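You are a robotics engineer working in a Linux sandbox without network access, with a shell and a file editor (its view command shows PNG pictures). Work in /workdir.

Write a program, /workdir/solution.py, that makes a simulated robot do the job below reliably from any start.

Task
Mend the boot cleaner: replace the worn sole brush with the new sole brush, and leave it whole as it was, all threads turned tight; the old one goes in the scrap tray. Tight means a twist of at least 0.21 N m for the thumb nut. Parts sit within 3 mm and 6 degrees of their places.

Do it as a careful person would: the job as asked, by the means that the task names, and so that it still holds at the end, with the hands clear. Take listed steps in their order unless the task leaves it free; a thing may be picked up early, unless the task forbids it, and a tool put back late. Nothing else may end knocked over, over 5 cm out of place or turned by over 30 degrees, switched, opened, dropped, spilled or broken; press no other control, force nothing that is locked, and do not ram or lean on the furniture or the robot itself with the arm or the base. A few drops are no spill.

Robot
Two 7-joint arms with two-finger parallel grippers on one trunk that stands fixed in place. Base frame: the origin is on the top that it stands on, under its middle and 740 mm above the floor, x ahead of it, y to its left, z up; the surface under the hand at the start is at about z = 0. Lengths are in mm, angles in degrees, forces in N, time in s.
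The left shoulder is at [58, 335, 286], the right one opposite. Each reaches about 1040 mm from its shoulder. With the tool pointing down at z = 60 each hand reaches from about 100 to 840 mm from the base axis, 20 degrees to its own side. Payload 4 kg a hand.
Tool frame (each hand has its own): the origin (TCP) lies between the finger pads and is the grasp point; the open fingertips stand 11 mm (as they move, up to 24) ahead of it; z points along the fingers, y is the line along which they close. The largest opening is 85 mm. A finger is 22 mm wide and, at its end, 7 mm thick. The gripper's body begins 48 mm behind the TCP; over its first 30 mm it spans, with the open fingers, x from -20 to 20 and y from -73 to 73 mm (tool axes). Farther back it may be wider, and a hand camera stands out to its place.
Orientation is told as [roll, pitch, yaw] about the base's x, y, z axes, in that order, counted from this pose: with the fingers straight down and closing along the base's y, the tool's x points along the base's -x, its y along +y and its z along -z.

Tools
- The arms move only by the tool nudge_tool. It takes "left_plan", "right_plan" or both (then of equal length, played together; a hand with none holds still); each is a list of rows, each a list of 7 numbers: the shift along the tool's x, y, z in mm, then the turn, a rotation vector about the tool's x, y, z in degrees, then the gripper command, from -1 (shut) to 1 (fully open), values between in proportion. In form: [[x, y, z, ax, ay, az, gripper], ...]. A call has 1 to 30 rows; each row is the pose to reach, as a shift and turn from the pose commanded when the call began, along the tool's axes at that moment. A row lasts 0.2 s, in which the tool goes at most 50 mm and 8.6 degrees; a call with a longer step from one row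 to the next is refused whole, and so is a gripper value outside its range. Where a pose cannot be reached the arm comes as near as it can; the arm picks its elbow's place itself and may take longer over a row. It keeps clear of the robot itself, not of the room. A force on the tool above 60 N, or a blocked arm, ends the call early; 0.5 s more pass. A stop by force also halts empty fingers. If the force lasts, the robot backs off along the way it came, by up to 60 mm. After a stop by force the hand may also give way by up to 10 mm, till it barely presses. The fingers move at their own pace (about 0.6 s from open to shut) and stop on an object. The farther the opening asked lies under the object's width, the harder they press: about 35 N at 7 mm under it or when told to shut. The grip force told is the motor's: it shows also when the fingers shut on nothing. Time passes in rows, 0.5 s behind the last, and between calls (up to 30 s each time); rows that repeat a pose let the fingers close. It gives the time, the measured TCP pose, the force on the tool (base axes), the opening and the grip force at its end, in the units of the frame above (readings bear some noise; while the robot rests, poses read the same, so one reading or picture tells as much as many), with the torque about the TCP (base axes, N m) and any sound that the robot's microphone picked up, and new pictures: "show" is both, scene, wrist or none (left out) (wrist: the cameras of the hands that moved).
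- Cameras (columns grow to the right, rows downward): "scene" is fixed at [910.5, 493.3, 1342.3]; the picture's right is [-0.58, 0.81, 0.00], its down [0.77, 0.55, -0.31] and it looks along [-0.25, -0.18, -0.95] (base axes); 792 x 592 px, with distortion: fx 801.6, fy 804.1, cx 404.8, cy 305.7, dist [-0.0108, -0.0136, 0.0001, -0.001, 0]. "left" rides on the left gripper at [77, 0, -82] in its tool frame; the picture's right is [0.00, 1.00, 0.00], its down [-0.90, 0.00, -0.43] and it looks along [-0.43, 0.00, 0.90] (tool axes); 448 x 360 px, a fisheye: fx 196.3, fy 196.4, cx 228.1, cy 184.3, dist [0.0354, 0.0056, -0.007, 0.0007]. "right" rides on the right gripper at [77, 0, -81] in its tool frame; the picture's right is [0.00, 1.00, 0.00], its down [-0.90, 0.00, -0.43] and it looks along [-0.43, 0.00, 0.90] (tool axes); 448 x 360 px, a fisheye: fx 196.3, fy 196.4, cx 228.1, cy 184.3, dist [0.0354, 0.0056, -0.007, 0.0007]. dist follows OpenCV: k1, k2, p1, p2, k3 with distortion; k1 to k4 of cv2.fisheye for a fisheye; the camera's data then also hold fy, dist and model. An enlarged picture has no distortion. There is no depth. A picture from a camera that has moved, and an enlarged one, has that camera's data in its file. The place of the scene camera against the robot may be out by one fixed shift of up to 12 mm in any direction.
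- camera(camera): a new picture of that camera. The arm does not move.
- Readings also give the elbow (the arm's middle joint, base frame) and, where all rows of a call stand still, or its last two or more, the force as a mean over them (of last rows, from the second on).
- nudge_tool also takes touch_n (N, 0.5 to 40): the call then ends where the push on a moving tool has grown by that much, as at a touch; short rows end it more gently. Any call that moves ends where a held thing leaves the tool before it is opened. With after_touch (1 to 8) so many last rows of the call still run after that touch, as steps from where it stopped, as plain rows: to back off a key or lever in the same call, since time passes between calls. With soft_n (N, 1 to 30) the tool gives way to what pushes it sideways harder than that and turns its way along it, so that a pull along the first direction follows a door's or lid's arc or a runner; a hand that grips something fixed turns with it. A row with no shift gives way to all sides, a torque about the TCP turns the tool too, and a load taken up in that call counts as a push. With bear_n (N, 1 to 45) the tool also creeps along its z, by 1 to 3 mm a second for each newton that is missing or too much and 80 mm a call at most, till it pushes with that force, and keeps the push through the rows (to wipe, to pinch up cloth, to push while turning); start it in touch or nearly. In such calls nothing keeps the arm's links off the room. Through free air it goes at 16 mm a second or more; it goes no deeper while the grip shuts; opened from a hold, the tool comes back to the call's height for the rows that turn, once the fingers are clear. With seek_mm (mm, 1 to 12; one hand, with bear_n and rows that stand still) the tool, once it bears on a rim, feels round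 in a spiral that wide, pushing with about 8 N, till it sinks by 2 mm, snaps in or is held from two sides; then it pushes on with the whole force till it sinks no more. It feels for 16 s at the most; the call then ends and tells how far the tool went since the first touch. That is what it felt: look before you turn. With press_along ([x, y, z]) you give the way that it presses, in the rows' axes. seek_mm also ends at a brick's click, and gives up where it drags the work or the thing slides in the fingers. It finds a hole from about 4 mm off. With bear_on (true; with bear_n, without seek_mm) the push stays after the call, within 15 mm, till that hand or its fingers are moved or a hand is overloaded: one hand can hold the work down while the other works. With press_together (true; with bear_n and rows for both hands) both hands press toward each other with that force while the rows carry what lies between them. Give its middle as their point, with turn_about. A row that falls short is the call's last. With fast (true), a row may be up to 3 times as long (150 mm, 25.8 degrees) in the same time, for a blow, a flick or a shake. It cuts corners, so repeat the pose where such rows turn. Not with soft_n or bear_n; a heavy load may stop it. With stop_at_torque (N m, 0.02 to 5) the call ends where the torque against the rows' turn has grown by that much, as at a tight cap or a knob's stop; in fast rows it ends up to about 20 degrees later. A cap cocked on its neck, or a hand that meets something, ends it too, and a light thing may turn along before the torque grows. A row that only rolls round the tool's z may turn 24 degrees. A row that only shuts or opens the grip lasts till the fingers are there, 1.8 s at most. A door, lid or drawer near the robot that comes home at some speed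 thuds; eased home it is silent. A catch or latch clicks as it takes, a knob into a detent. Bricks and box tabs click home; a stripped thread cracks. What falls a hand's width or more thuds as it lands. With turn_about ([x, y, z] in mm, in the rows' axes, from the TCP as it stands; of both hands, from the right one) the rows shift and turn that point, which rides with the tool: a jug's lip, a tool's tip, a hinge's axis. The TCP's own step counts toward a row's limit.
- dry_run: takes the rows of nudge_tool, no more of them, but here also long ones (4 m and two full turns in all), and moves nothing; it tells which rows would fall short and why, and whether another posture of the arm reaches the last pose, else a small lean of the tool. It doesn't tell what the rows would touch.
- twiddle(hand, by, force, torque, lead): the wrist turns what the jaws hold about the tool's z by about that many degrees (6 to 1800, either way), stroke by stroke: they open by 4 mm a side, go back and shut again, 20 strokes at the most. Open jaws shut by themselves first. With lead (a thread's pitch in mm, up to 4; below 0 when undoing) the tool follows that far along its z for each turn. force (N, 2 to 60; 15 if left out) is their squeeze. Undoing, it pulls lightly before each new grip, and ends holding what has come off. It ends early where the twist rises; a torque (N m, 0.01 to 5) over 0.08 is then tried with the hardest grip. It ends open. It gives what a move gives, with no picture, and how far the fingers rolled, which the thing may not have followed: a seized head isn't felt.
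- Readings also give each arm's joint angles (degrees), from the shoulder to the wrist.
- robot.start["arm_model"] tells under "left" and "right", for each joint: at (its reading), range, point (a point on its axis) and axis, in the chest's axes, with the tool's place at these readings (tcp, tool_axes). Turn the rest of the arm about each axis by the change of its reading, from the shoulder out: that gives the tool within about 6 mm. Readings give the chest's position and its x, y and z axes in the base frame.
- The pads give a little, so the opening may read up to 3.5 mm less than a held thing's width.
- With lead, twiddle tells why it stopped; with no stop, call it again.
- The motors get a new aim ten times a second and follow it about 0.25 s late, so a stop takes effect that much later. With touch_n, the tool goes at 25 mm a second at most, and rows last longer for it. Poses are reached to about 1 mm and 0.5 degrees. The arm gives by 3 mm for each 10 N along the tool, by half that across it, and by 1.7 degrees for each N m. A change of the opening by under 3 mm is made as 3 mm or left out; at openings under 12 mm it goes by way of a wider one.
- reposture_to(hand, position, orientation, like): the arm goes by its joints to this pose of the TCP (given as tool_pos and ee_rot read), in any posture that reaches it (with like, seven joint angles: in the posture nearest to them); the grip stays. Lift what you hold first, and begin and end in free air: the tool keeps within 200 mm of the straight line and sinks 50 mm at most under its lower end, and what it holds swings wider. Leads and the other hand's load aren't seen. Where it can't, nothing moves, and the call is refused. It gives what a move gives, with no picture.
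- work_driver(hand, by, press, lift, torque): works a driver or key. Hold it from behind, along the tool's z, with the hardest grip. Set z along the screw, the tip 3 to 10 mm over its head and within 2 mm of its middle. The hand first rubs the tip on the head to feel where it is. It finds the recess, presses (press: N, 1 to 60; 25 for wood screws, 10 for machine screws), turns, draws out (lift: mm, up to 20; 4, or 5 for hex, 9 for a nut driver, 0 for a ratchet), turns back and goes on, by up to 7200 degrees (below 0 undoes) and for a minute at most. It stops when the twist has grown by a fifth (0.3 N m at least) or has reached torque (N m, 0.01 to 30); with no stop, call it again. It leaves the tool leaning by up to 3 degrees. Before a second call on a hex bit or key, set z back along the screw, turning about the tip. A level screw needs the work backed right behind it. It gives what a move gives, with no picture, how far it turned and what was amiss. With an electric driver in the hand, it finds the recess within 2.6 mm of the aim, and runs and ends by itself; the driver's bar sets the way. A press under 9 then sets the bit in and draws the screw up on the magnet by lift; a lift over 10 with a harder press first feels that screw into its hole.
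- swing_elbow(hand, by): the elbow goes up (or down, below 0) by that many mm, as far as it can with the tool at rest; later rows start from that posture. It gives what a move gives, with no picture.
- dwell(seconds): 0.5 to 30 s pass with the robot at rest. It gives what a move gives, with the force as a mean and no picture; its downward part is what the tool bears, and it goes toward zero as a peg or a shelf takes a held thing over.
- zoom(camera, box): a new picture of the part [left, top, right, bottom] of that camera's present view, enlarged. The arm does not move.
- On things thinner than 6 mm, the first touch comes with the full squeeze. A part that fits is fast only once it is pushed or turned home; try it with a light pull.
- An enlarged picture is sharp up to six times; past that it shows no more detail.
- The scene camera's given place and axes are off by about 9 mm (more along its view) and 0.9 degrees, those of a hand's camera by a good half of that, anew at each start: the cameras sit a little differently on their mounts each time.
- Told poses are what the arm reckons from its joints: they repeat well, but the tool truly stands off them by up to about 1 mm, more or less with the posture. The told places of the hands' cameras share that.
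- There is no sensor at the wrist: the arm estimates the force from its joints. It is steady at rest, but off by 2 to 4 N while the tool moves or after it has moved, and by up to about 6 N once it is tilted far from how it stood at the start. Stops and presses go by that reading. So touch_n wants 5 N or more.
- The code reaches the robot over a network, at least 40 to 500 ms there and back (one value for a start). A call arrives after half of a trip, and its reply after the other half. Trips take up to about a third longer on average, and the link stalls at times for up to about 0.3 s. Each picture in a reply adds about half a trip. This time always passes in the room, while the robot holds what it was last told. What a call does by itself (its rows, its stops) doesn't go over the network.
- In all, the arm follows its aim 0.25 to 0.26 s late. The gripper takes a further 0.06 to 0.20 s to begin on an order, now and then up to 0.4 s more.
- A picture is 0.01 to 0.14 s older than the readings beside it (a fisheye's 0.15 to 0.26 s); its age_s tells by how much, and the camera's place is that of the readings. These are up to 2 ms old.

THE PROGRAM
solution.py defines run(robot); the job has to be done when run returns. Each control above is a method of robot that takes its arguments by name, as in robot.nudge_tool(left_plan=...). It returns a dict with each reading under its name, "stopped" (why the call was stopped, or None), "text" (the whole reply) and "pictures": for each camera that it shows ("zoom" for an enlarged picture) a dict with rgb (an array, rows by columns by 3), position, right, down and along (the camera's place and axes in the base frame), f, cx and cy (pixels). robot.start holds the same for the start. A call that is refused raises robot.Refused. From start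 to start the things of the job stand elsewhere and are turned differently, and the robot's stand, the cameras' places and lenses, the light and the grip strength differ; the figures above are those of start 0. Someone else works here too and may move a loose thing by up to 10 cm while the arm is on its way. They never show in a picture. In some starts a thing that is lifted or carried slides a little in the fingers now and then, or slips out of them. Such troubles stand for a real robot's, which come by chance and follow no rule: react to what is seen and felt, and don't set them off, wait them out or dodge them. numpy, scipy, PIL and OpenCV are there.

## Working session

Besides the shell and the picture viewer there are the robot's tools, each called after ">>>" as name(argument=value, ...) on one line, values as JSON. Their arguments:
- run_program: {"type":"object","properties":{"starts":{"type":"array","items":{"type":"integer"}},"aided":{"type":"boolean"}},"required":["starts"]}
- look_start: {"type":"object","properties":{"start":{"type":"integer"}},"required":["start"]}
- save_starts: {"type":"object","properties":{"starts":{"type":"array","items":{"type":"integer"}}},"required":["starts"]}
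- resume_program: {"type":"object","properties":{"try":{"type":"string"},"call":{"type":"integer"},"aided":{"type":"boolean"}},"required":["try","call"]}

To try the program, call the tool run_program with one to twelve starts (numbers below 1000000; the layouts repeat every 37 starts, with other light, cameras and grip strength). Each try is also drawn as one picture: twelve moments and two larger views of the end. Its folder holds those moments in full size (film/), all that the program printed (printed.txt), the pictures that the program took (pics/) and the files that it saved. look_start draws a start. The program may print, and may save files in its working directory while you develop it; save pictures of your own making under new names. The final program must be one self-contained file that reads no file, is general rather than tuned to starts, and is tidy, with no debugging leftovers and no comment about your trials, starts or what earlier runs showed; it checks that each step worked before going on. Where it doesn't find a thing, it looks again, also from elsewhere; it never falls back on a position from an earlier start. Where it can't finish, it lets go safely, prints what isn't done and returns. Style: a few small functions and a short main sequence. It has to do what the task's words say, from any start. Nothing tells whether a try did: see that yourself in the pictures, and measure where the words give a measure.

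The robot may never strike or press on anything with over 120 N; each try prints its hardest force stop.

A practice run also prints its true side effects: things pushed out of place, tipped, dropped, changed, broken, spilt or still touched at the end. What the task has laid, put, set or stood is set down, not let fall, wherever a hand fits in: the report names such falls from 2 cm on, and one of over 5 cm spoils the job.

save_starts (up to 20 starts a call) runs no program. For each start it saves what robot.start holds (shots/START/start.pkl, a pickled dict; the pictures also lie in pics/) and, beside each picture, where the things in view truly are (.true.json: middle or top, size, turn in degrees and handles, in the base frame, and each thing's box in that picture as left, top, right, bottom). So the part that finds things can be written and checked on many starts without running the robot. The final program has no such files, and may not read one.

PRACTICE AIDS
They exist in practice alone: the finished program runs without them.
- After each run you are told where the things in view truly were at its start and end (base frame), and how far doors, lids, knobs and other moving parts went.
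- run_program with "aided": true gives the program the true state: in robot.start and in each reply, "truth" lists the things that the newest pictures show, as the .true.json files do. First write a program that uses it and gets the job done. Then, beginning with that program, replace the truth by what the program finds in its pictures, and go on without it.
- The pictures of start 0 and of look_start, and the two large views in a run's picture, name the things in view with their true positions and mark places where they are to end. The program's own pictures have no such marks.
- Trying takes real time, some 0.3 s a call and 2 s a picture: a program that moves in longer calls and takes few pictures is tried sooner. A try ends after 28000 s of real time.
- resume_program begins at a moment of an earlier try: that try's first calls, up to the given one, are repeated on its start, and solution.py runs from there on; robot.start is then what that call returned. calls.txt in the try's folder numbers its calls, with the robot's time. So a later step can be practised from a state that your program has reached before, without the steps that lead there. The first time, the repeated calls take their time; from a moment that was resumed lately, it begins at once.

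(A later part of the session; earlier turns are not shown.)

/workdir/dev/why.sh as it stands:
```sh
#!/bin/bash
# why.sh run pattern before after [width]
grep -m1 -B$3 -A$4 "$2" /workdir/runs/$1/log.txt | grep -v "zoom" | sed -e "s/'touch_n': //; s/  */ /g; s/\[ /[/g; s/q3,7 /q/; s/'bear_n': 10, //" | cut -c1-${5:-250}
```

>>> run_program(starts=[66,67,68,69,70,71,72,73,75,77,79,82], aided=true)

```text
start 66: the program ran to its end; ended at 1031 s after 381 calls; force stops 0; side effects: none; picture: runs/041_start66/film.png
truly, at the start (base frame, mm): boot cleaner base middle [525.0, 36.0, 62.0], turned 173.0 degrees; keeper frame middle [525.0, 36.0, 42.0], turned 173.0 degrees; new sole brush middle [368.0, 236.0, 20.0], turned 59.0 degrees; side brush middle [612.0, 25.0, 71.0], turned 173.0 degrees; side brush middle [437.0, 46.0, 71.0], turned -7.0 degrees; thumb nut middle [624.0, 24.0, 117.0], turned 173.0 degrees; thumb nut middle [425.0, 48.0, 117.0], turned 173.0 degrees; worn sole brush middle [525.0, 36.0, 34.0], turned 173.0 degrees; scrap top [780.0, 275.0, 4.0], turned 180.0 degrees; leaflet middle [589.0, -224.0, 133.0], turned 161.0 degrees
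truly, at the end (base frame, mm): boot cleaner base middle [525.0, 36.0, 62.0], turned 173.0 degrees; keeper frame middle [525.0, 36.0, 42.0], turned 173.0 degrees; new sole brush middle [525.0, 36.0, 34.0], turned -7.0 degrees; side brush middle [613.0, 26.0, 71.0], turned 173.0 degrees; side brush middle [438.0, 47.0, 71.0], turned -7.0 degrees; thumb nut middle [624.0, 24.0, 117.0], turned 155.0 degrees; thumb nut middle [426.0, 48.0, 117.0], turned 152.0 degrees; worn sole brush middle [779.0, 274.0, 24.0], turned -180.0 degrees; scrap top [780.0, 275.0, 4.0], turned 180.0 degrees; leaflet middle [589.0, -224.0, 133.0], turned 161.0 degrees; scrap tray middle [780.0, 275.0, 15.0], turned 180.0 degrees
>> The boot cleaner is mended.
calls 381 time 1031.2 cpu 24

start 67: the program ran to its end; ended at 1088 s after 407 calls; force stops 0; side effects: none; picture: runs/041_start67/film.png
truly, at the start (base frame, mm): boot cleaner base middle [401.0, 211.0, 62.0], turned -168.0 degrees; keeper frame middle [401.0, 211.0, 42.0], turned -168.0 degrees; new sole brush middle [148.0, 170.0, 20.0], turned 144.0 degrees; side brush middle [487.0, 230.0, 71.0], turned -168.0 degrees; side brush middle [315.0, 192.0, 71.0], turned 12.0 degrees; thumb nut middle [499.0, 233.0, 117.0], turned -168.0 degrees; thumb nut middle [303.0, 190.0, 117.0], turned -168.0 degrees; worn sole brush middle [401.0, 211.0, 34.0], turned -168.0 degrees; scrap top [780.0, 275.0, 4.0], turned 180.0 degrees; leaflet middle [353.0, -186.0, 133.0], turned 170.0 degrees
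truly, at the end (base frame, mm): boot cleaner base middle [401.0, 211.0, 62.0], turned -168.0 degrees; keeper frame middle [402.0, 211.0, 42.0], turned -168.0 degrees; new sole brush middle [401.0, 212.0, 34.0], turned 12.0 degrees; side brush middle [488.0, 229.0, 71.0], turned -167.0 degrees; side brush middle [316.0, 192.0, 71.0], turned 12.0 degrees; thumb nut middle [499.0, 233.0, 117.0], turned 178.0 degrees; thumb nut middle [303.0, 190.0, 117.0], turned 174.0 degrees; worn sole brush middle [780.0, 275.0, 24.0], turned -180.0 degrees; scrap top [780.0, 275.0, 4.0], turned 180.0 degrees; scrap tray middle [780.0, 275.0, 15.0], turned 180.0 degrees
>> The boot cleaner is mended.
calls 407 time 1087.6 cpu 23

start 68: the program ran to its end; ended at 1151 s after 377 calls; force stops 0; side effects: none; picture: runs/041_start68/film.png
truly, at the start (base frame, mm): boot cleaner base middle [171.0, 73.0, 62.0], turned 100.0 degrees; keeper frame middle [171.0, 73.0, 42.0], turned 100.0 degrees; new sole brush middle [426.0, 197.0, 20.0], turned -88.0 degrees; side brush middle [186.0, -14.0, 71.0], turned 100.0 degrees; side brush middle [155.0, 160.0, 71.0], turned -80.0 degrees; thumb nut middle [188.0, -26.0, 117.0], turned 100.0 degrees; thumb nut middle [153.0, 171.0, 117.0], turned 100.0 degrees; worn sole brush middle [171.0, 73.0, 34.0], turned 100.0 degrees; scrap top [375.0, -280.0, 4.0], turned 90.0 degrees
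truly, at the end (base frame, mm): boot cleaner base middle [171.0, 73.0, 62.0], turned 100.0 degrees; keeper frame middle [170.0, 72.0, 42.0], turned 100.0 degrees; new sole brush middle [170.0, 72.0, 34.0], turned -80.0 degrees; side brush middle [185.0, -15.0, 71.0], turned 100.0 degrees; side brush middle [155.0, 160.0, 71.0], turned -80.0 degrees; thumb nut middle [188.0, -26.0, 117.0], turned 69.0 degrees; thumb nut middle [154.0, 171.0, 117.0], turned 73.0 degrees; worn sole brush middle [374.0, -281.0, 24.0], turned 90.0 degrees; scrap top [375.0, -280.0, 4.0], turned 90.0 degrees; scrap tray middle [375.0, -280.0, 15.0], turned 90.0 degrees; leaflet middle [-190.0, -16.0, 133.0], turned 90.0 degrees
>> The boot cleaner is mended.
calls 377 time 1151.0 cpu 23

start 69: the program ran to its end; ended at 1110 s after 396 calls; force stops 0; side effects: none; picture: runs/041_start69/film.png
truly, at the start (base frame, mm): boot cleaner base middle [496.0, 176.0, 62.0], turned -125.0 degrees; keeper frame middle [496.0, 176.0, 42.0], turned -125.0 degrees; new sole brush middle [261.0, 301.0, 20.0], turned 145.0 degrees; side brush middle [547.0, 248.0, 71.0], turned -125.0 degrees; side brush middle [445.0, 104.0, 71.0], turned 55.0 degrees; thumb nut middle [554.0, 258.0, 117.0], turned -125.0 degrees; thumb nut middle [439.0, 94.0, 117.0], turned -125.0 degrees; worn sole brush middle [496.0, 176.0, 34.0], turned -125.0 degrees; scrap top [780.0, 275.0, 4.0], turned 180.0 degrees; leaflet middle [515.0, -186.0, 133.0], turned 162.0 degrees
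truly, at the end (base frame, mm): boot cleaner base middle [496.0, 176.0, 62.0], turned -125.0 degrees; keeper frame middle [496.0, 176.0, 42.0], turned -126.0 degrees; new sole brush middle [496.0, 176.0, 34.0], turned 55.0 degrees; side brush middle [547.0, 248.0, 71.0], turned -124.0 degrees; side brush middle [445.0, 104.0, 71.0], turned 55.0 degrees; thumb nut middle [554.0, 258.0, 117.0], turned -145.0 degrees; thumb nut middle [438.0, 94.0, 117.0], turned -147.0 degrees; worn sole brush middle [780.0, 275.0, 24.0], turned -180.0 degrees; scrap top [780.0, 275.0, 4.0], turned 180.0 degrees; scrap tray middle [780.0, 275.0, 15.0], turned 180.0 degrees
>> The boot cleaner is mended.
calls 396 time 1109.9 cpu 24

start 70: the program ran to its end; ended at 1048 s after 395 calls; force stops 0; side effects: none; picture: runs/041_start70/film.png
truly, at the start (base frame, mm): boot cleaner base middle [227.0, -8.0, 62.0], turned 56.0 degrees; keeper frame middle [227.0, -8.0, 42.0], turned 56.0 degrees; new sole brush middle [283.0, 314.0, 20.0], turned -45.0 degrees; side brush middle [177.0, -81.0, 71.0], turned 56.0 degrees; side brush middle [276.0, 66.0, 71.0], turned -124.0 degrees; thumb nut middle [171.0, -91.0, 117.0], turned 56.0 degrees; thumb nut middle [282.0, 76.0, 117.0], turned 56.0 degrees; worn sole brush middle [227.0, -8.0, 34.0], turned 56.0 degrees; scrap top [325.0, -330.0, 4.0], turned 90.0 degrees; scrap tray middle [325.0, -330.0, 15.0], turned 90.0 degrees
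truly, at the end (base frame, mm): boot cleaner base middle [227.0, -7.0, 62.0], turned 56.0 degrees; keeper frame middle [227.0, -7.0, 42.0], turned 56.0 degrees; new sole brush middle [226.0, -8.0, 34.0], turned -124.0 degrees; side brush middle [178.0, -81.0, 71.0], turned 54.0 degrees; side brush middle [276.0, 66.0, 71.0], turned -124.0 degrees; thumb nut middle [171.0, -91.0, 117.0], turned 40.0 degrees; thumb nut middle [282.0, 76.0, 117.0], turned 37.0 degrees; worn sole brush middle [326.0, -330.0, 24.0], turned 90.0 degrees; scrap top [325.0, -330.0, 4.0], turned 90.0 degrees
>> The boot cleaner is mended.
calls 395 time 1047.9 cpu 22

start 71: the program ran to its end; ended at 1090 s after 400 calls; force stops 0; side effects: none; picture: runs/041_start71/film.png
truly, at the start (base frame, mm): boot cleaner base middle [309.0, -286.0, 62.0], turned 98.0 degrees; keeper frame middle [309.0, -286.0, 42.0], turned 98.0 degrees; new sole brush middle [272.0, 42.0, 20.0], turned -162.0 degrees; side brush middle [321.0, -373.0, 71.0], turned 98.0 degrees; side brush middle [296.0, -198.0, 71.0], turned -82.0 degrees; thumb nut middle [323.0, -385.0, 117.0], turned 98.0 degrees; thumb nut middle [294.0, -187.0, 117.0], turned 98.0 degrees; worn sole brush middle [309.0, -286.0, 34.0], turned 98.0 degrees; scrap top [375.0, -580.0, 4.0], turned 90.0 degrees; scrap tray middle [375.0, -580.0, 15.0], turned 90.0 degrees
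truly, at the end (base frame, mm): boot cleaner base middle [308.0, -286.0, 62.0], turned 98.0 degrees; keeper frame middle [308.0, -286.0, 42.0], turned 98.0 degrees; new sole brush middle [309.0, -286.0, 34.0], turned 98.0 degrees; side brush middle [322.0, -374.0, 71.0], turned 98.0 degrees; side brush middle [295.0, -199.0, 71.0], turned -82.0 degrees; thumb nut middle [323.0, -385.0, 117.0], turned 77.0 degrees; thumb nut middle [294.0, -187.0, 117.0], turned 59.0 degrees; worn sole brush middle [374.0, -580.0, 24.0], turned 90.0 degrees; scrap top [375.0, -580.0, 4.0], turned 90.0 degrees; scrap tray middle [375.0, -580.0, 15.0], turned 90.0 degrees
>> The boot cleaner is mended.
calls 400 time 1090.3 cpu 24

start 72: the program ran to its end; ended at 1201 s after 428 calls; force stops 0; side effects: none; picture: runs/041_start72/film.png
truly, at the start (base frame, mm): boot cleaner base middle [219.0, 38.0, 62.0], turned 58.0 degrees; keeper frame middle [219.0, 38.0, 42.0], turned 58.0 degrees; new sole brush middle [269.0, 363.0, 20.0], turned 78.0 degrees; side brush middle [172.0, -37.0, 71.0], turned 58.0 degrees; side brush middle [267.0, 112.0, 71.0], turned -122.0 degrees; thumb nut middle [166.0, -47.0, 117.0], turned 58.0 degrees; thumb nut middle [273.0, 122.0, 117.0], turned 58.0 degrees; worn sole brush middle [219.0, 38.0, 34.0], turned 58.0 degrees; scrap top [325.0, -330.0, 4.0], turned 90.0 degrees
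truly, at the end (base frame, mm): boot cleaner base middle [219.0, 37.0, 62.0], turned 57.0 degrees; keeper frame middle [218.0, 36.0, 42.0], turned 58.0 degrees; new sole brush middle [219.0, 36.0, 34.0], turned 57.0 degrees; side brush middle [170.0, -38.0, 71.0], turned 58.0 degrees; side brush middle [266.0, 112.0, 71.0], turned -122.0 degrees; thumb nut middle [165.0, -48.0, 117.0], turned 30.0 degrees; thumb nut middle [273.0, 121.0, 117.0], turned 36.0 degrees; worn sole brush middle [325.0, -330.0, 24.0], turned 90.0 degrees; scrap top [325.0, -330.0, 4.0], turned 90.0 degrees
>> the side brush is not held as planned; trying again
>> the side brush is not held as planned; trying again
>> The boot cleaner is mended.
calls 428 time 1200.8 cpu 25

start 73: the program ran to its end; ended at 1141 s after 402 calls; force stops 0; side effects: none; picture: runs/041_start73/film.png
truly, at the start (base frame, mm): boot cleaner base middle [267.0, 66.0, 62.0], turned 56.0 degrees; keeper frame middle [267.0, 66.0, 42.0], turned 56.0 degrees; new sole brush middle [404.0, 463.0, 20.0], turned 78.0 degrees; side brush middle [217.0, -6.0, 71.0], turned 56.0 degrees; side brush middle [317.0, 139.0, 71.0], turned -124.0 degrees; thumb nut middle [210.0, -16.0, 117.0], turned 56.0 degrees; thumb nut middle [323.0, 149.0, 117.0], turned 56.0 degrees; worn sole brush middle [267.0, 66.0, 34.0], turned 56.0 degrees; scrap top [375.0, -280.0, 4.0], turned 90.0 degrees
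truly, at the end (base frame, mm): boot cleaner base middle [267.0, 66.0, 62.0], turned 56.0 degrees; keeper frame middle [268.0, 67.0, 42.0], turned 56.0 degrees; new sole brush middle [267.0, 66.0, 34.0], turned -124.0 degrees; side brush middle [218.0, -6.0, 71.0], turned 56.0 degrees; side brush middle [317.0, 138.0, 71.0], turned -125.0 degrees; thumb nut middle [210.0, -16.0, 117.0], turned 27.0 degrees; thumb nut middle [324.0, 149.0, 117.0], turned 32.0 degrees; worn sole brush middle [376.0, -281.0, 24.0], turned 90.0 degrees; scrap top [375.0, -280.0, 4.0], turned 90.0 degrees
>> The boot cleaner is mended.
calls 402 time 1141.0 cpu 24

start 75: the program ran to its end; ended at 1129 s after 412 calls; force stops 0; side effects: none; picture: runs/041_start75/film.png
truly, at the start (base frame, mm): boot cleaner base middle [209.0, -38.0, 62.0], turned 95.0 degrees; keeper frame middle [209.0, -38.0, 42.0], turned 95.0 degrees; new sole brush middle [216.0, 288.0, 20.0], turned -20.0 degrees; side brush middle [217.0, -126.0, 71.0], turned 95.0 degrees; side brush middle [201.0, 50.0, 71.0], turned -85.0 degrees; thumb nut middle [218.0, -137.0, 117.0], turned 95.0 degrees; thumb nut middle [200.0, 62.0, 117.0], turned 95.0 degrees; worn sole brush middle [209.0, -38.0, 34.0], turned 95.0 degrees; scrap top [275.0, -380.0, 4.0], turned 90.0 degrees; scrap tray middle [275.0, -380.0, 15.0], turned 90.0 degrees
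truly, at the end (base frame, mm): boot cleaner base middle [209.0, -38.0, 62.0], turned 95.0 degrees; keeper frame middle [209.0, -38.0, 42.0], turned 95.0 degrees; new sole brush middle [209.0, -38.0, 34.0], turned -85.0 degrees; side brush middle [216.0, -126.0, 71.0], turned 95.0 degrees; side brush middle [200.0, 51.0, 71.0], turned -85.0 degrees; thumb nut middle [218.0, -137.0, 117.0], turned 73.0 degrees; thumb nut middle [200.0, 62.0, 117.0], turned 65.0 degrees; worn sole brush middle [276.0, -380.0, 24.0], turned 90.0 degrees; scrap top [275.0, -380.0, 4.0], turned 90.0 degrees; scrap tray middle [275.0, -380.0, 15.0], turned 90.0 degrees; leaflet middle [-181.0, -12.0, 133.0], turned 87.0 degrees
>> The boot cleaner is mended.
calls 412 time 1128.8 cpu 23

start 77: the program ran to its end; ended at 1161 s after 404 calls; force stops 0; side effects: none; picture: runs/041_start77/film.png
truly, at the start (base frame, mm): boot cleaner base middle [481.0, 171.0, 62.0], turned -135.0 degrees; keeper frame middle [481.0, 171.0, 42.0], turned -135.0 degrees; new sole brush middle [236.0, 179.0, 20.0], turned 113.0 degrees; side brush middle [543.0, 234.0, 71.0], turned -135.0 degrees; side brush middle [419.0, 109.0, 71.0], turned 45.0 degrees; thumb nut middle [551.0, 243.0, 117.0], turned -135.0 degrees; thumb nut middle [411.0, 100.0, 117.0], turned -135.0 degrees; worn sole brush middle [481.0, 171.0, 34.0], turned -135.0 degrees; scrap top [780.0, 275.0, 4.0], turned 180.0 degrees; leaflet middle [413.0, -180.0, 133.0], turned 163.0 degrees
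truly, at the end (base frame, mm): boot cleaner base middle [481.0, 171.0, 62.0], turned -135.0 degrees; keeper frame middle [482.0, 172.0, 42.0], turned -134.0 degrees; new sole brush middle [481.0, 171.0, 34.0], turned 45.0 degrees; side brush middle [544.0, 235.0, 71.0], turned -134.0 degrees; side brush middle [420.0, 108.0, 71.0], turned 44.0 degrees; thumb nut middle [551.0, 243.0, 117.0], turned -148.0 degrees; thumb nut middle [411.0, 100.0, 117.0], turned -157.0 degrees; worn sole brush middle [780.0, 274.0, 24.0], turned -180.0 degrees; scrap top [780.0, 275.0, 4.0], turned 180.0 degrees; scrap tray middle [780.0, 275.0, 15.0], turned 180.0 degrees
>> The boot cleaner is mended.
calls 404 time 1161.2 cpu 23

start 79: the program ran to its end; ended at 1021 s after 396 calls; force stops 0; side effects: none; picture: runs/041_start79/film.png
truly, at the start (base frame, mm): boot cleaner base middle [447.0, 126.0, 62.0], turned -152.0 degrees; keeper frame middle [447.0, 126.0, 42.0], turned -152.0 degrees; new sole brush middle [210.0, 260.0, 20.0], turned 123.0 degrees; side brush middle [525.0, 167.0, 71.0], turned -152.0 degrees; side brush middle [369.0, 85.0, 71.0], turned 28.0 degrees; thumb nut middle [536.0, 172.0, 117.0], turned -152.0 degrees; thumb nut middle [359.0, 79.0, 117.0], turned -152.0 degrees; worn sole brush middle [447.0, 126.0, 34.0], turned -152.0 degrees; scrap top [780.0, 275.0, 4.0], turned 180.0 degrees; leaflet middle [440.0, -264.0, 133.0], turned 167.0 degrees
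truly, at the end (base frame, mm): boot cleaner base middle [447.0, 126.0, 62.0], turned -152.0 degrees; keeper frame middle [447.0, 126.0, 42.0], turned -152.0 degrees; new sole brush middle [447.0, 126.0, 34.0], turned 28.0 degrees; side brush middle [526.0, 166.0, 71.0], turned -152.0 degrees; side brush middle [369.0, 85.0, 71.0], turned 27.0 degrees; thumb nut middle [536.0, 172.0, 117.0], turned -171.0 degrees; thumb nut middle [359.0, 79.0, 117.0], turned -168.0 degrees; worn sole brush middle [779.0, 274.0, 24.0], turned 180.0 degrees; scrap top [780.0, 275.0, 4.0], turned 180.0 degrees; scrap tray middle [780.0, 275.0, 15.0], turned 180.0 degrees
>> The boot cleaner is mended.
calls 396 time 1020.5 cpu 26

start 82: the program ran to its end; ended at 1275 s after 493 calls; force stops 0; side effects: none; picture: runs/041_start82/film.png
truly, at the start (base frame, mm): boot cleaner base middle [232.0, -233.0, 62.0], turned 93.0 degrees; keeper frame middle [232.0, -233.0, 42.0], turned 93.0 degrees; new sole brush middle [242.0, 28.0, 20.0], turned 60.0 degrees; side brush middle [236.0, -321.0, 71.0], turned 93.0 degrees; side brush middle [228.0, -144.0, 71.0], turned -87.0 degrees; thumb nut middle [237.0, -332.0, 117.0], turned 93.0 degrees; thumb nut middle [228.0, -133.0, 117.0], turned 93.0 degrees; worn sole brush middle [232.0, -233.0, 34.0], turned 93.0 degrees; scrap top [225.0, -530.0, 4.0], turned 90.0 degrees; scrap tray middle [225.0, -530.0, 15.0], turned 90.0 degrees
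truly, at the end (base frame, mm): boot cleaner base middle [232.0, -233.0, 62.0], turned 93.0 degrees; keeper frame middle [232.0, -233.0, 42.0], turned 93.0 degrees; new sole brush middle [232.0, -233.0, 34.0], turned 93.0 degrees; side brush middle [142.0, 118.0, 38.0], turned 135.0 degrees; side brush middle [273.0, 143.0, 38.0], turned -179.0 degrees; thumb nut middle [129.0, -190.0, 8.0], turned 122.0 degrees; thumb nut middle [174.0, 226.0, 8.0], turned 101.0 degrees; worn sole brush middle [224.0, -530.0, 24.0], turned 90.0 degrees; scrap top [225.0, -530.0, 4.0], turned 90.0 degrees
>> the left arm did not get where it was sent; trying again
>> the right arm did not get where it was sent; trying again
>> the worn sole brush has moved out of the right hand's reach; trying again
>> the worn sole brush had to be brought to a handier place; trying again
>> the side brush is not where it was; trying again
>> the side brush is not held as planned; trying again
>> the side brush is not held as planned; trying again
>> the side brush is not held as planned; trying again
>> the side brush is not held as planned; trying again
>> the side brush is not held as planned; trying again
>> the side brush is not held as planned; trying again
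>> the side brush is not held as planned; trying again
>> the side brush is not held as planned; trying again
>> the side brush is not held as planned; trying again
>> the side brush is not held as planned; trying again
>> the side brush is not held as planned; trying again
>> Stopped: the side brush could not be brought to its place. Not done: put in the side brush, put in the side brush, put on the thumb nut, put on the thumb nut.
calls 493 time 1275.2 cpu 29
```

```bash
cd /workdir; grep -n "" runs/041_start82/log.txt | grep -m2 -B12 "not held as" | grep -v zoom | sed -e "s/'touch_n': //; s/  */ /g" | cut -c1-150; echo; grep -n "" runs/041_start72/log.txt | grep -B6 "not held as" | grep -v zoom | sed -e "s/'touch_n': //; s/  */ /g" | cut -c1-150
```

```text
579:pick side brush
580:locate side brush
581: #385 r 19 t1049.4 p[287.6 170.8 134.6] r[ -0.5 -0.2 179.9] F[-1. -0.4 -0.5] Tz0.1 o74.2/0.1 q3,7 6,-61 ['hardest press of base, trunk or arm so f
583: fit#386 SIDE_BRUSH [ 283.7 166.6 -3.4 -179.3 -3.8 1.9] share 0.41
584: #387 r 8 t1052.3 p[283.7 166.3 103.5] r[ -0.7 -0.1 -179.6] F[-1.3 1.5 0.6] Tz0.11 o74.2/0.0 q3,7 6,-61 ['hardest press of base, trunk or arm so f
585: #388 r 1 {6.0} t1054.8 p[283.3 166.9 62. ] r[ -0.6 -0.1 -179.6] F[-0.9 1. 2.2] Tz-0.08 o74.2/0.0 q3,7 6,-61 ['hardest press of base, trunk or arm
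586: #389 r 1 t1056.3 p[283.1 166.8 62.4] r[ -0.7 -0.1 -179.6] F[-2. 1.6 2.6] Tz-0.11 o49.9/33.3 q3,7 6,-61 ['hardest press of base, trunk or arm so f
588: fit#390 SIDE_BRUSH [ 283.4 164.5 -3.3 -179. -3.8 1.9] share 0.24
589: fit#390 SIDE_BRUSH [ 283.3 164.6 -3.4 -178.9 -3.8 1.9] share 0.19
590: hold change [ 0. -0. 0. -0. 0. 0.] now [ 0. 0. -66. 0. -3.8 1.9]
591:>> the side brush is not held as planned; trying again
--
599:pick side brush
600:locate side brush
601: #395 r 19 t1070.0 p[288.1 169.7 135.3] r[ -0.4 0.1 -179.3] F[0.3 1.5 1.8] Tz0.0 o74.2/0.1 q3,7 4,-62 ['hardest press of base, trunk or arm so far
603: fit#396 SIDE_BRUSH [ 283.9 164.5 -3.5 -179.3 -3.8 1.9] share 0.41
604: #397 r 8 t1072.9 p[283.7 164.7 102.6] r[ -0.5 -0.2 -179.3] F[-1.9 2.1 0.8] Tz0.13 o74.2/0.0 q3,7 3,-62 ['hardest press of base, trunk or arm so f
605: #398 r 1 {6.0} t1076.1 p[283.6 165.4 62.1] r[ -0.5 -0.2 -179.3] F[-2. 2. 1.6] Tz0.24 o74.2/0.1 q3,7 3,-62 ['hardest press of base, trunk or arm s
606: #399 r 1 t1077.3 p[283.5 165.4 63.2] r[ -0.5 -0.2 -179.2] F[-2.6 1. 3. ] Tz0.26 o49.9/33.2 q3,7 3,-62 ['hardest press of base, trunk or arm so fa
608: fit#400 SIDE_BRUSH [ 283.2 162.9 -3.4 -178.7 -3.8 1.9] share 0.24
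609: fit#400 SIDE_BRUSH [ 283.2 163. -3.6 -178.7 -3.8 1.9] share 0.24
610: hold change [ 0. -0. 0. -0. 0. 0.] now [ 0. 0. -66. 0. -3.8 1.9]
611:>> the side brush is not held as planned; trying again

407: #265 l 1 {6.0} t733.0 p[ 181.5 -180. 65.9] r[ -0.2 -0.4 -179.9] F[-1.4 0.1 1.4] Tz0.14 o74.0/0.0 q3,7 7,-70 
408: #266 l 1 t734.4 p[ 181.6 -179.9 67.1] r[ -0.2 -0.4 -179.9] F[-1.7 0.3 0.7] Tz0.11 o50.0/40.9 q3,7 7,-70 
410: fit#267 SIDE_BRUSH [ 181.7 -179.8 0. 178.2 0. 0. ] share 0.50
411: fit#267 SIDE_BRUSH [ 181.7 -179.8 0. 178.1 0. 0. ] share 0.47
412: hold change [0. 0. 0. 0. 0. 0.] now [ 0. -0. -66. 0. 0. 0.]
413:>> the side brush is not held as planned; trying again
--
481: #308 r 1 {6.0} t816.5 p[145.3 196.2 65.1] r[ -0.3 -0.1 -121. ] F[ 0. -2. 2.7] Tz0.08 o74.4/0.0 q3,7 -16,-34 
482: #309 r 1 t817.9 p[145.4 196.3 65.5] r[ -0.3 0. -121.1] F[ 0.2 -2. 3. ] Tz0.04 o50.4/40.8 q3,7 -16,-34 
484: fit#310 SIDE_BRUSH [ 145.1 197.1 0. -122.6 0. 0. ] share 0.48
485: fit#310 SIDE_BRUSH [ 145.1 197.1 0. -122.5 0. 0. ] share 0.48
486: hold change [0. 0. 0. 0. 0. 0.] now [ 0. -0. -66. -0. 0. 0.]
487:>> the side brush is not held as planned; trying again
```

```bash
cd /workdir; bash dev/why.sh 041_start82 "left arm did not get" 8 3 260; bash dev/why.sh 041_start82 "right arm did not get" 12 16 260
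```

```text
 #204 l 2 t623.9 p[274.5 202.9 55.6] r[-0.3 -0.3 -90.4] F[-0.2 0.3 -0.6] Tz-0.01 o49.9/32.9 q32,-73 
 #205 l 1 {6.0} t625.6 p[274.4 203. 32.5] r[-0.3 -0.3 -90.3] F[0.4 0.1 -0.9] Tz0.03 o49.9/32.4 q22,-66 
 #206 l 12 {6.0} t627.7 p[274.5 202.9 27.6] r[-0.1 -0.1 -90. ] F[0. -0.7 0.5] Tz-0.01 o49.9/33.0 q19,-64 ['STOP6 touch']
 lowered worn sole brush off [2.1 1.3 -0.1 -0.1 -0.1 -0. ]
 #207 l 1 t628.9 p[274.6 202.8 27.6] r[-0.1 -0.1 -90. ] F[0.2 -0.6 0.9] Tz-0.01 o68.5/0.0 q19,-64 
 #208 l 1 {15} t631.0 p[274. 203. 57.7] r[-0.1 -0.1 -89.9] F[-0.6 0.7 0. ] Tz-0.05 o68.5/0.0 q33,-74 
 #209 l 7 t633.4 p[275.8 205. 343.2] r[-0.3 -0.2 -89.9] F[-0.1 0.4 -0.8] Tz0.06 o68.5/0.1 q45,-135 
 #210 l 19 t637.2 p[412.6 321.5 477.7] r[-0.6 0.5 -174.2] F[-0.7 1.9 1. ] Tz-0.01 o68.5/0.1 q80,-38 ['the left upper arm leant on something, up to 71 N', 'hardest press of base, trunk or arm so far: 71 N', 'stops so far: 1', 'STOP14 the arm was blocked (upper 
>> the left arm did not get where it was sent; trying again
 #211 l 1 t638.2 p[412.7 322.7 478. ] r[-0.7 0.5 -174.4] F[-0.7 0.4 0.6] Tz0.06 o68.5/0.1 q80,-38 ['the left upper arm leant on something, up to 7 N', 'hardest press of base, trunk or arm so far: 71 N', 'stops so far: 1']
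 #212 l 1 {15} t639.2 p[413.1 323.7 479.7] r[-0.6 0.5 -174.1] F[-0.6 0.1 0.6] Tz0.11 o68.5/0.1 q80,-38 ['the left upper arm leant on something, up to 17 N', 'hardest press of base, trunk or arm so far: 71 N', 'stops so far: 1']
move worn sole brush scrap tray
 fit#220 WORN_BRUSH [274.8 215.8 0. 90.3 0. 0. ] share 0.42
 #221 r 9 t662.0 p[274.3 201.5 71.2] r[0. 0.4 -89.3] F[-1.6 1.7 2.1] Tz0.08 o74.2/0.0 q-24,7 ['hardest press of base, trunk or arm so far: 71 N', 'stops so far: 1']
 #222 r 2 {6.0} t664.8 p[275. 202.1 24.5] r[0. 0.4 -89.3] F[-0.8 0.5 1.2] Tz-0.12 o74.2/0.1 q-22,6 ['hardest press of base, trunk or arm so far: 71 N', 'stops so far: 1']
 #223 r 1 t666.1 p[274.9 202.1 25. ] r[0. 0.4 -89.3] F[-1. 0.2 0.9] Tz-0.11 o49.9/32.9 q-22,6 ['hardest press of base, trunk or arm so far: 71 N', 'stops so far: 1']
 hold change [0. 0. 0. 0. 0. 0.] now [-15. 0. -25. -180. 0. 0.]
 #224 r 4 {12} t667.8 p[274.8 202.2 32.5] r[0. 0.4 -89.3] F[-1. 0.9 -0.6] Tz-0.09 o49.9/32.8 q-23,6 ['hardest press of base, trunk or arm so far: 71 N', 'stops so far: 1']
 #225 r 1 {12} t668.9 p[274.6 201.8 39.6] r[0. 0.4 -89.3] F[-2.2 1.9 -0.3] Tz0.0 o49.9/32.8 q-23,7 ['hardest press of base, trunk or arm so far: 71 N', 'stops so far: 1']
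place worn sole brush scrap tray
 #226 r 21 t673.9 p[462.4 -78.8 78.4] r[-0.6 0.5 -145.3] F[0.1 1.5 0.5] Tz0.1 o49.9/33.2 q-12,-5 ['hardest press of base, trunk or arm so far: 71 N', 'stops so far: 1']
 #227 r 21 t678.9 p[351.8 -457.6 75.1] r[-0.4 -0.4 127.4] F[-1.3 2.9 0.4] Tz0.04 o49.9/32.2 q10,-18 ['hardest press of base, trunk or arm so far: 71 N', 'stops so far: 1']
 #228 r 10 t681.8 p[229.9 -513.8 63.7] r[-0.1 -0.2 90.5] F[0.4 0.8 0.4] Tz0.04 o49.9/32.6 q16,-20 ['hardest press of base, trunk or arm so far: 71 N', 'stops so far: 1']
>> the right arm did not get where it was sent; trying again
move worn sole brush scrap tray
place worn sole brush
 #229 r 21 t686.9 p[-31. -573.7 55.3] r[0.3 -0.2 90. ] F[-0.1 2.1 -0.8] Tz0.03 o49.9/32.7 q20,49 ['hardest press of base, trunk or arm so far: 71 N', 'stops so far: 1']
 #230 r 2 t688.1 p[-30.9 -573.8 55.8] r[0.3 -0.2 90. ] F[-0.4 2. -0.7] Tz0.04 o49.9/32.8 q20,49 ['hardest press of base, trunk or arm so far: 71 N', 'stops so far: 1']
 hold change [0. 0. 0. 0. 0. 0.] now [-15. 0. -25. -180. 0. 0.]
 #231 r 2 t689.3 p[-30.9 -573.8 55.7] r[0.3 -0.2 90. ] F[-0.3 2.1 -0.7] Tz0.04 o49.9/32.7 q20,49 ['hardest press of base, trunk or arm so far: 71 N', 'stops so far: 1']
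 #232 r 1 {6.0} t691.0 p[-30.2 -574. 32.4] r[0.3 -0.2 90.1] F[-1.5 1.8 0.7] Tz0.0 o49.9/33.1 q13,52 ['hardest press of base, trunk or arm so far: 71 N', 'stops so far: 1']
 #233 r 12 {6.0} t693.5 p[-30.7 -574.3 25.1] r[0.2 0.1 89.9] F[-1.9 2. 2.4] Tz0.09 o49.9/32.9 q10,53 ['hardest press of base, trunk or arm so far: 71 N', 'stops so far: 1', 'STOP8 touch']
 lowered worn sole brush off [0.4 0.1 0.3 0.2 0.1 -0.1]
 #234 r 1 t695.0 p[-30.6 -574.6 25.1] r[0.3 -0.3 90. ] F[-1. 2.1 0.9] Tz0.07 o68.5/0.1 q11,53 ['hardest press of base, trunk or arm so far: 71 N', 'stops so far: 1']
 #235 r 1 {15} t697.0 p[-30.7 -574.4 55.1] r[0.3 -0.3 89.9] F[0.4 2.5 -0.3] Tz0.1 o68.5/0.0 q20,49 ['hardest press of base, trunk or arm so far: 71 N', 'stops so far: 1']
locate scrap tray
 #236 r 15 t700.9 p[224.1 -515. 179.5] r[0.3 -0.3 89.9] F[-2.3 0.7 0.1] Tz-0.04 o68.5/0.0 q24,-39 ['hardest press of base, trunk or arm so far: 71 N', 'stops so far: 1']
 fit#237 TRAY [224.9 -529.8 0. 89.9 0. 0. ] share 0.50
pick worn sole brush
```

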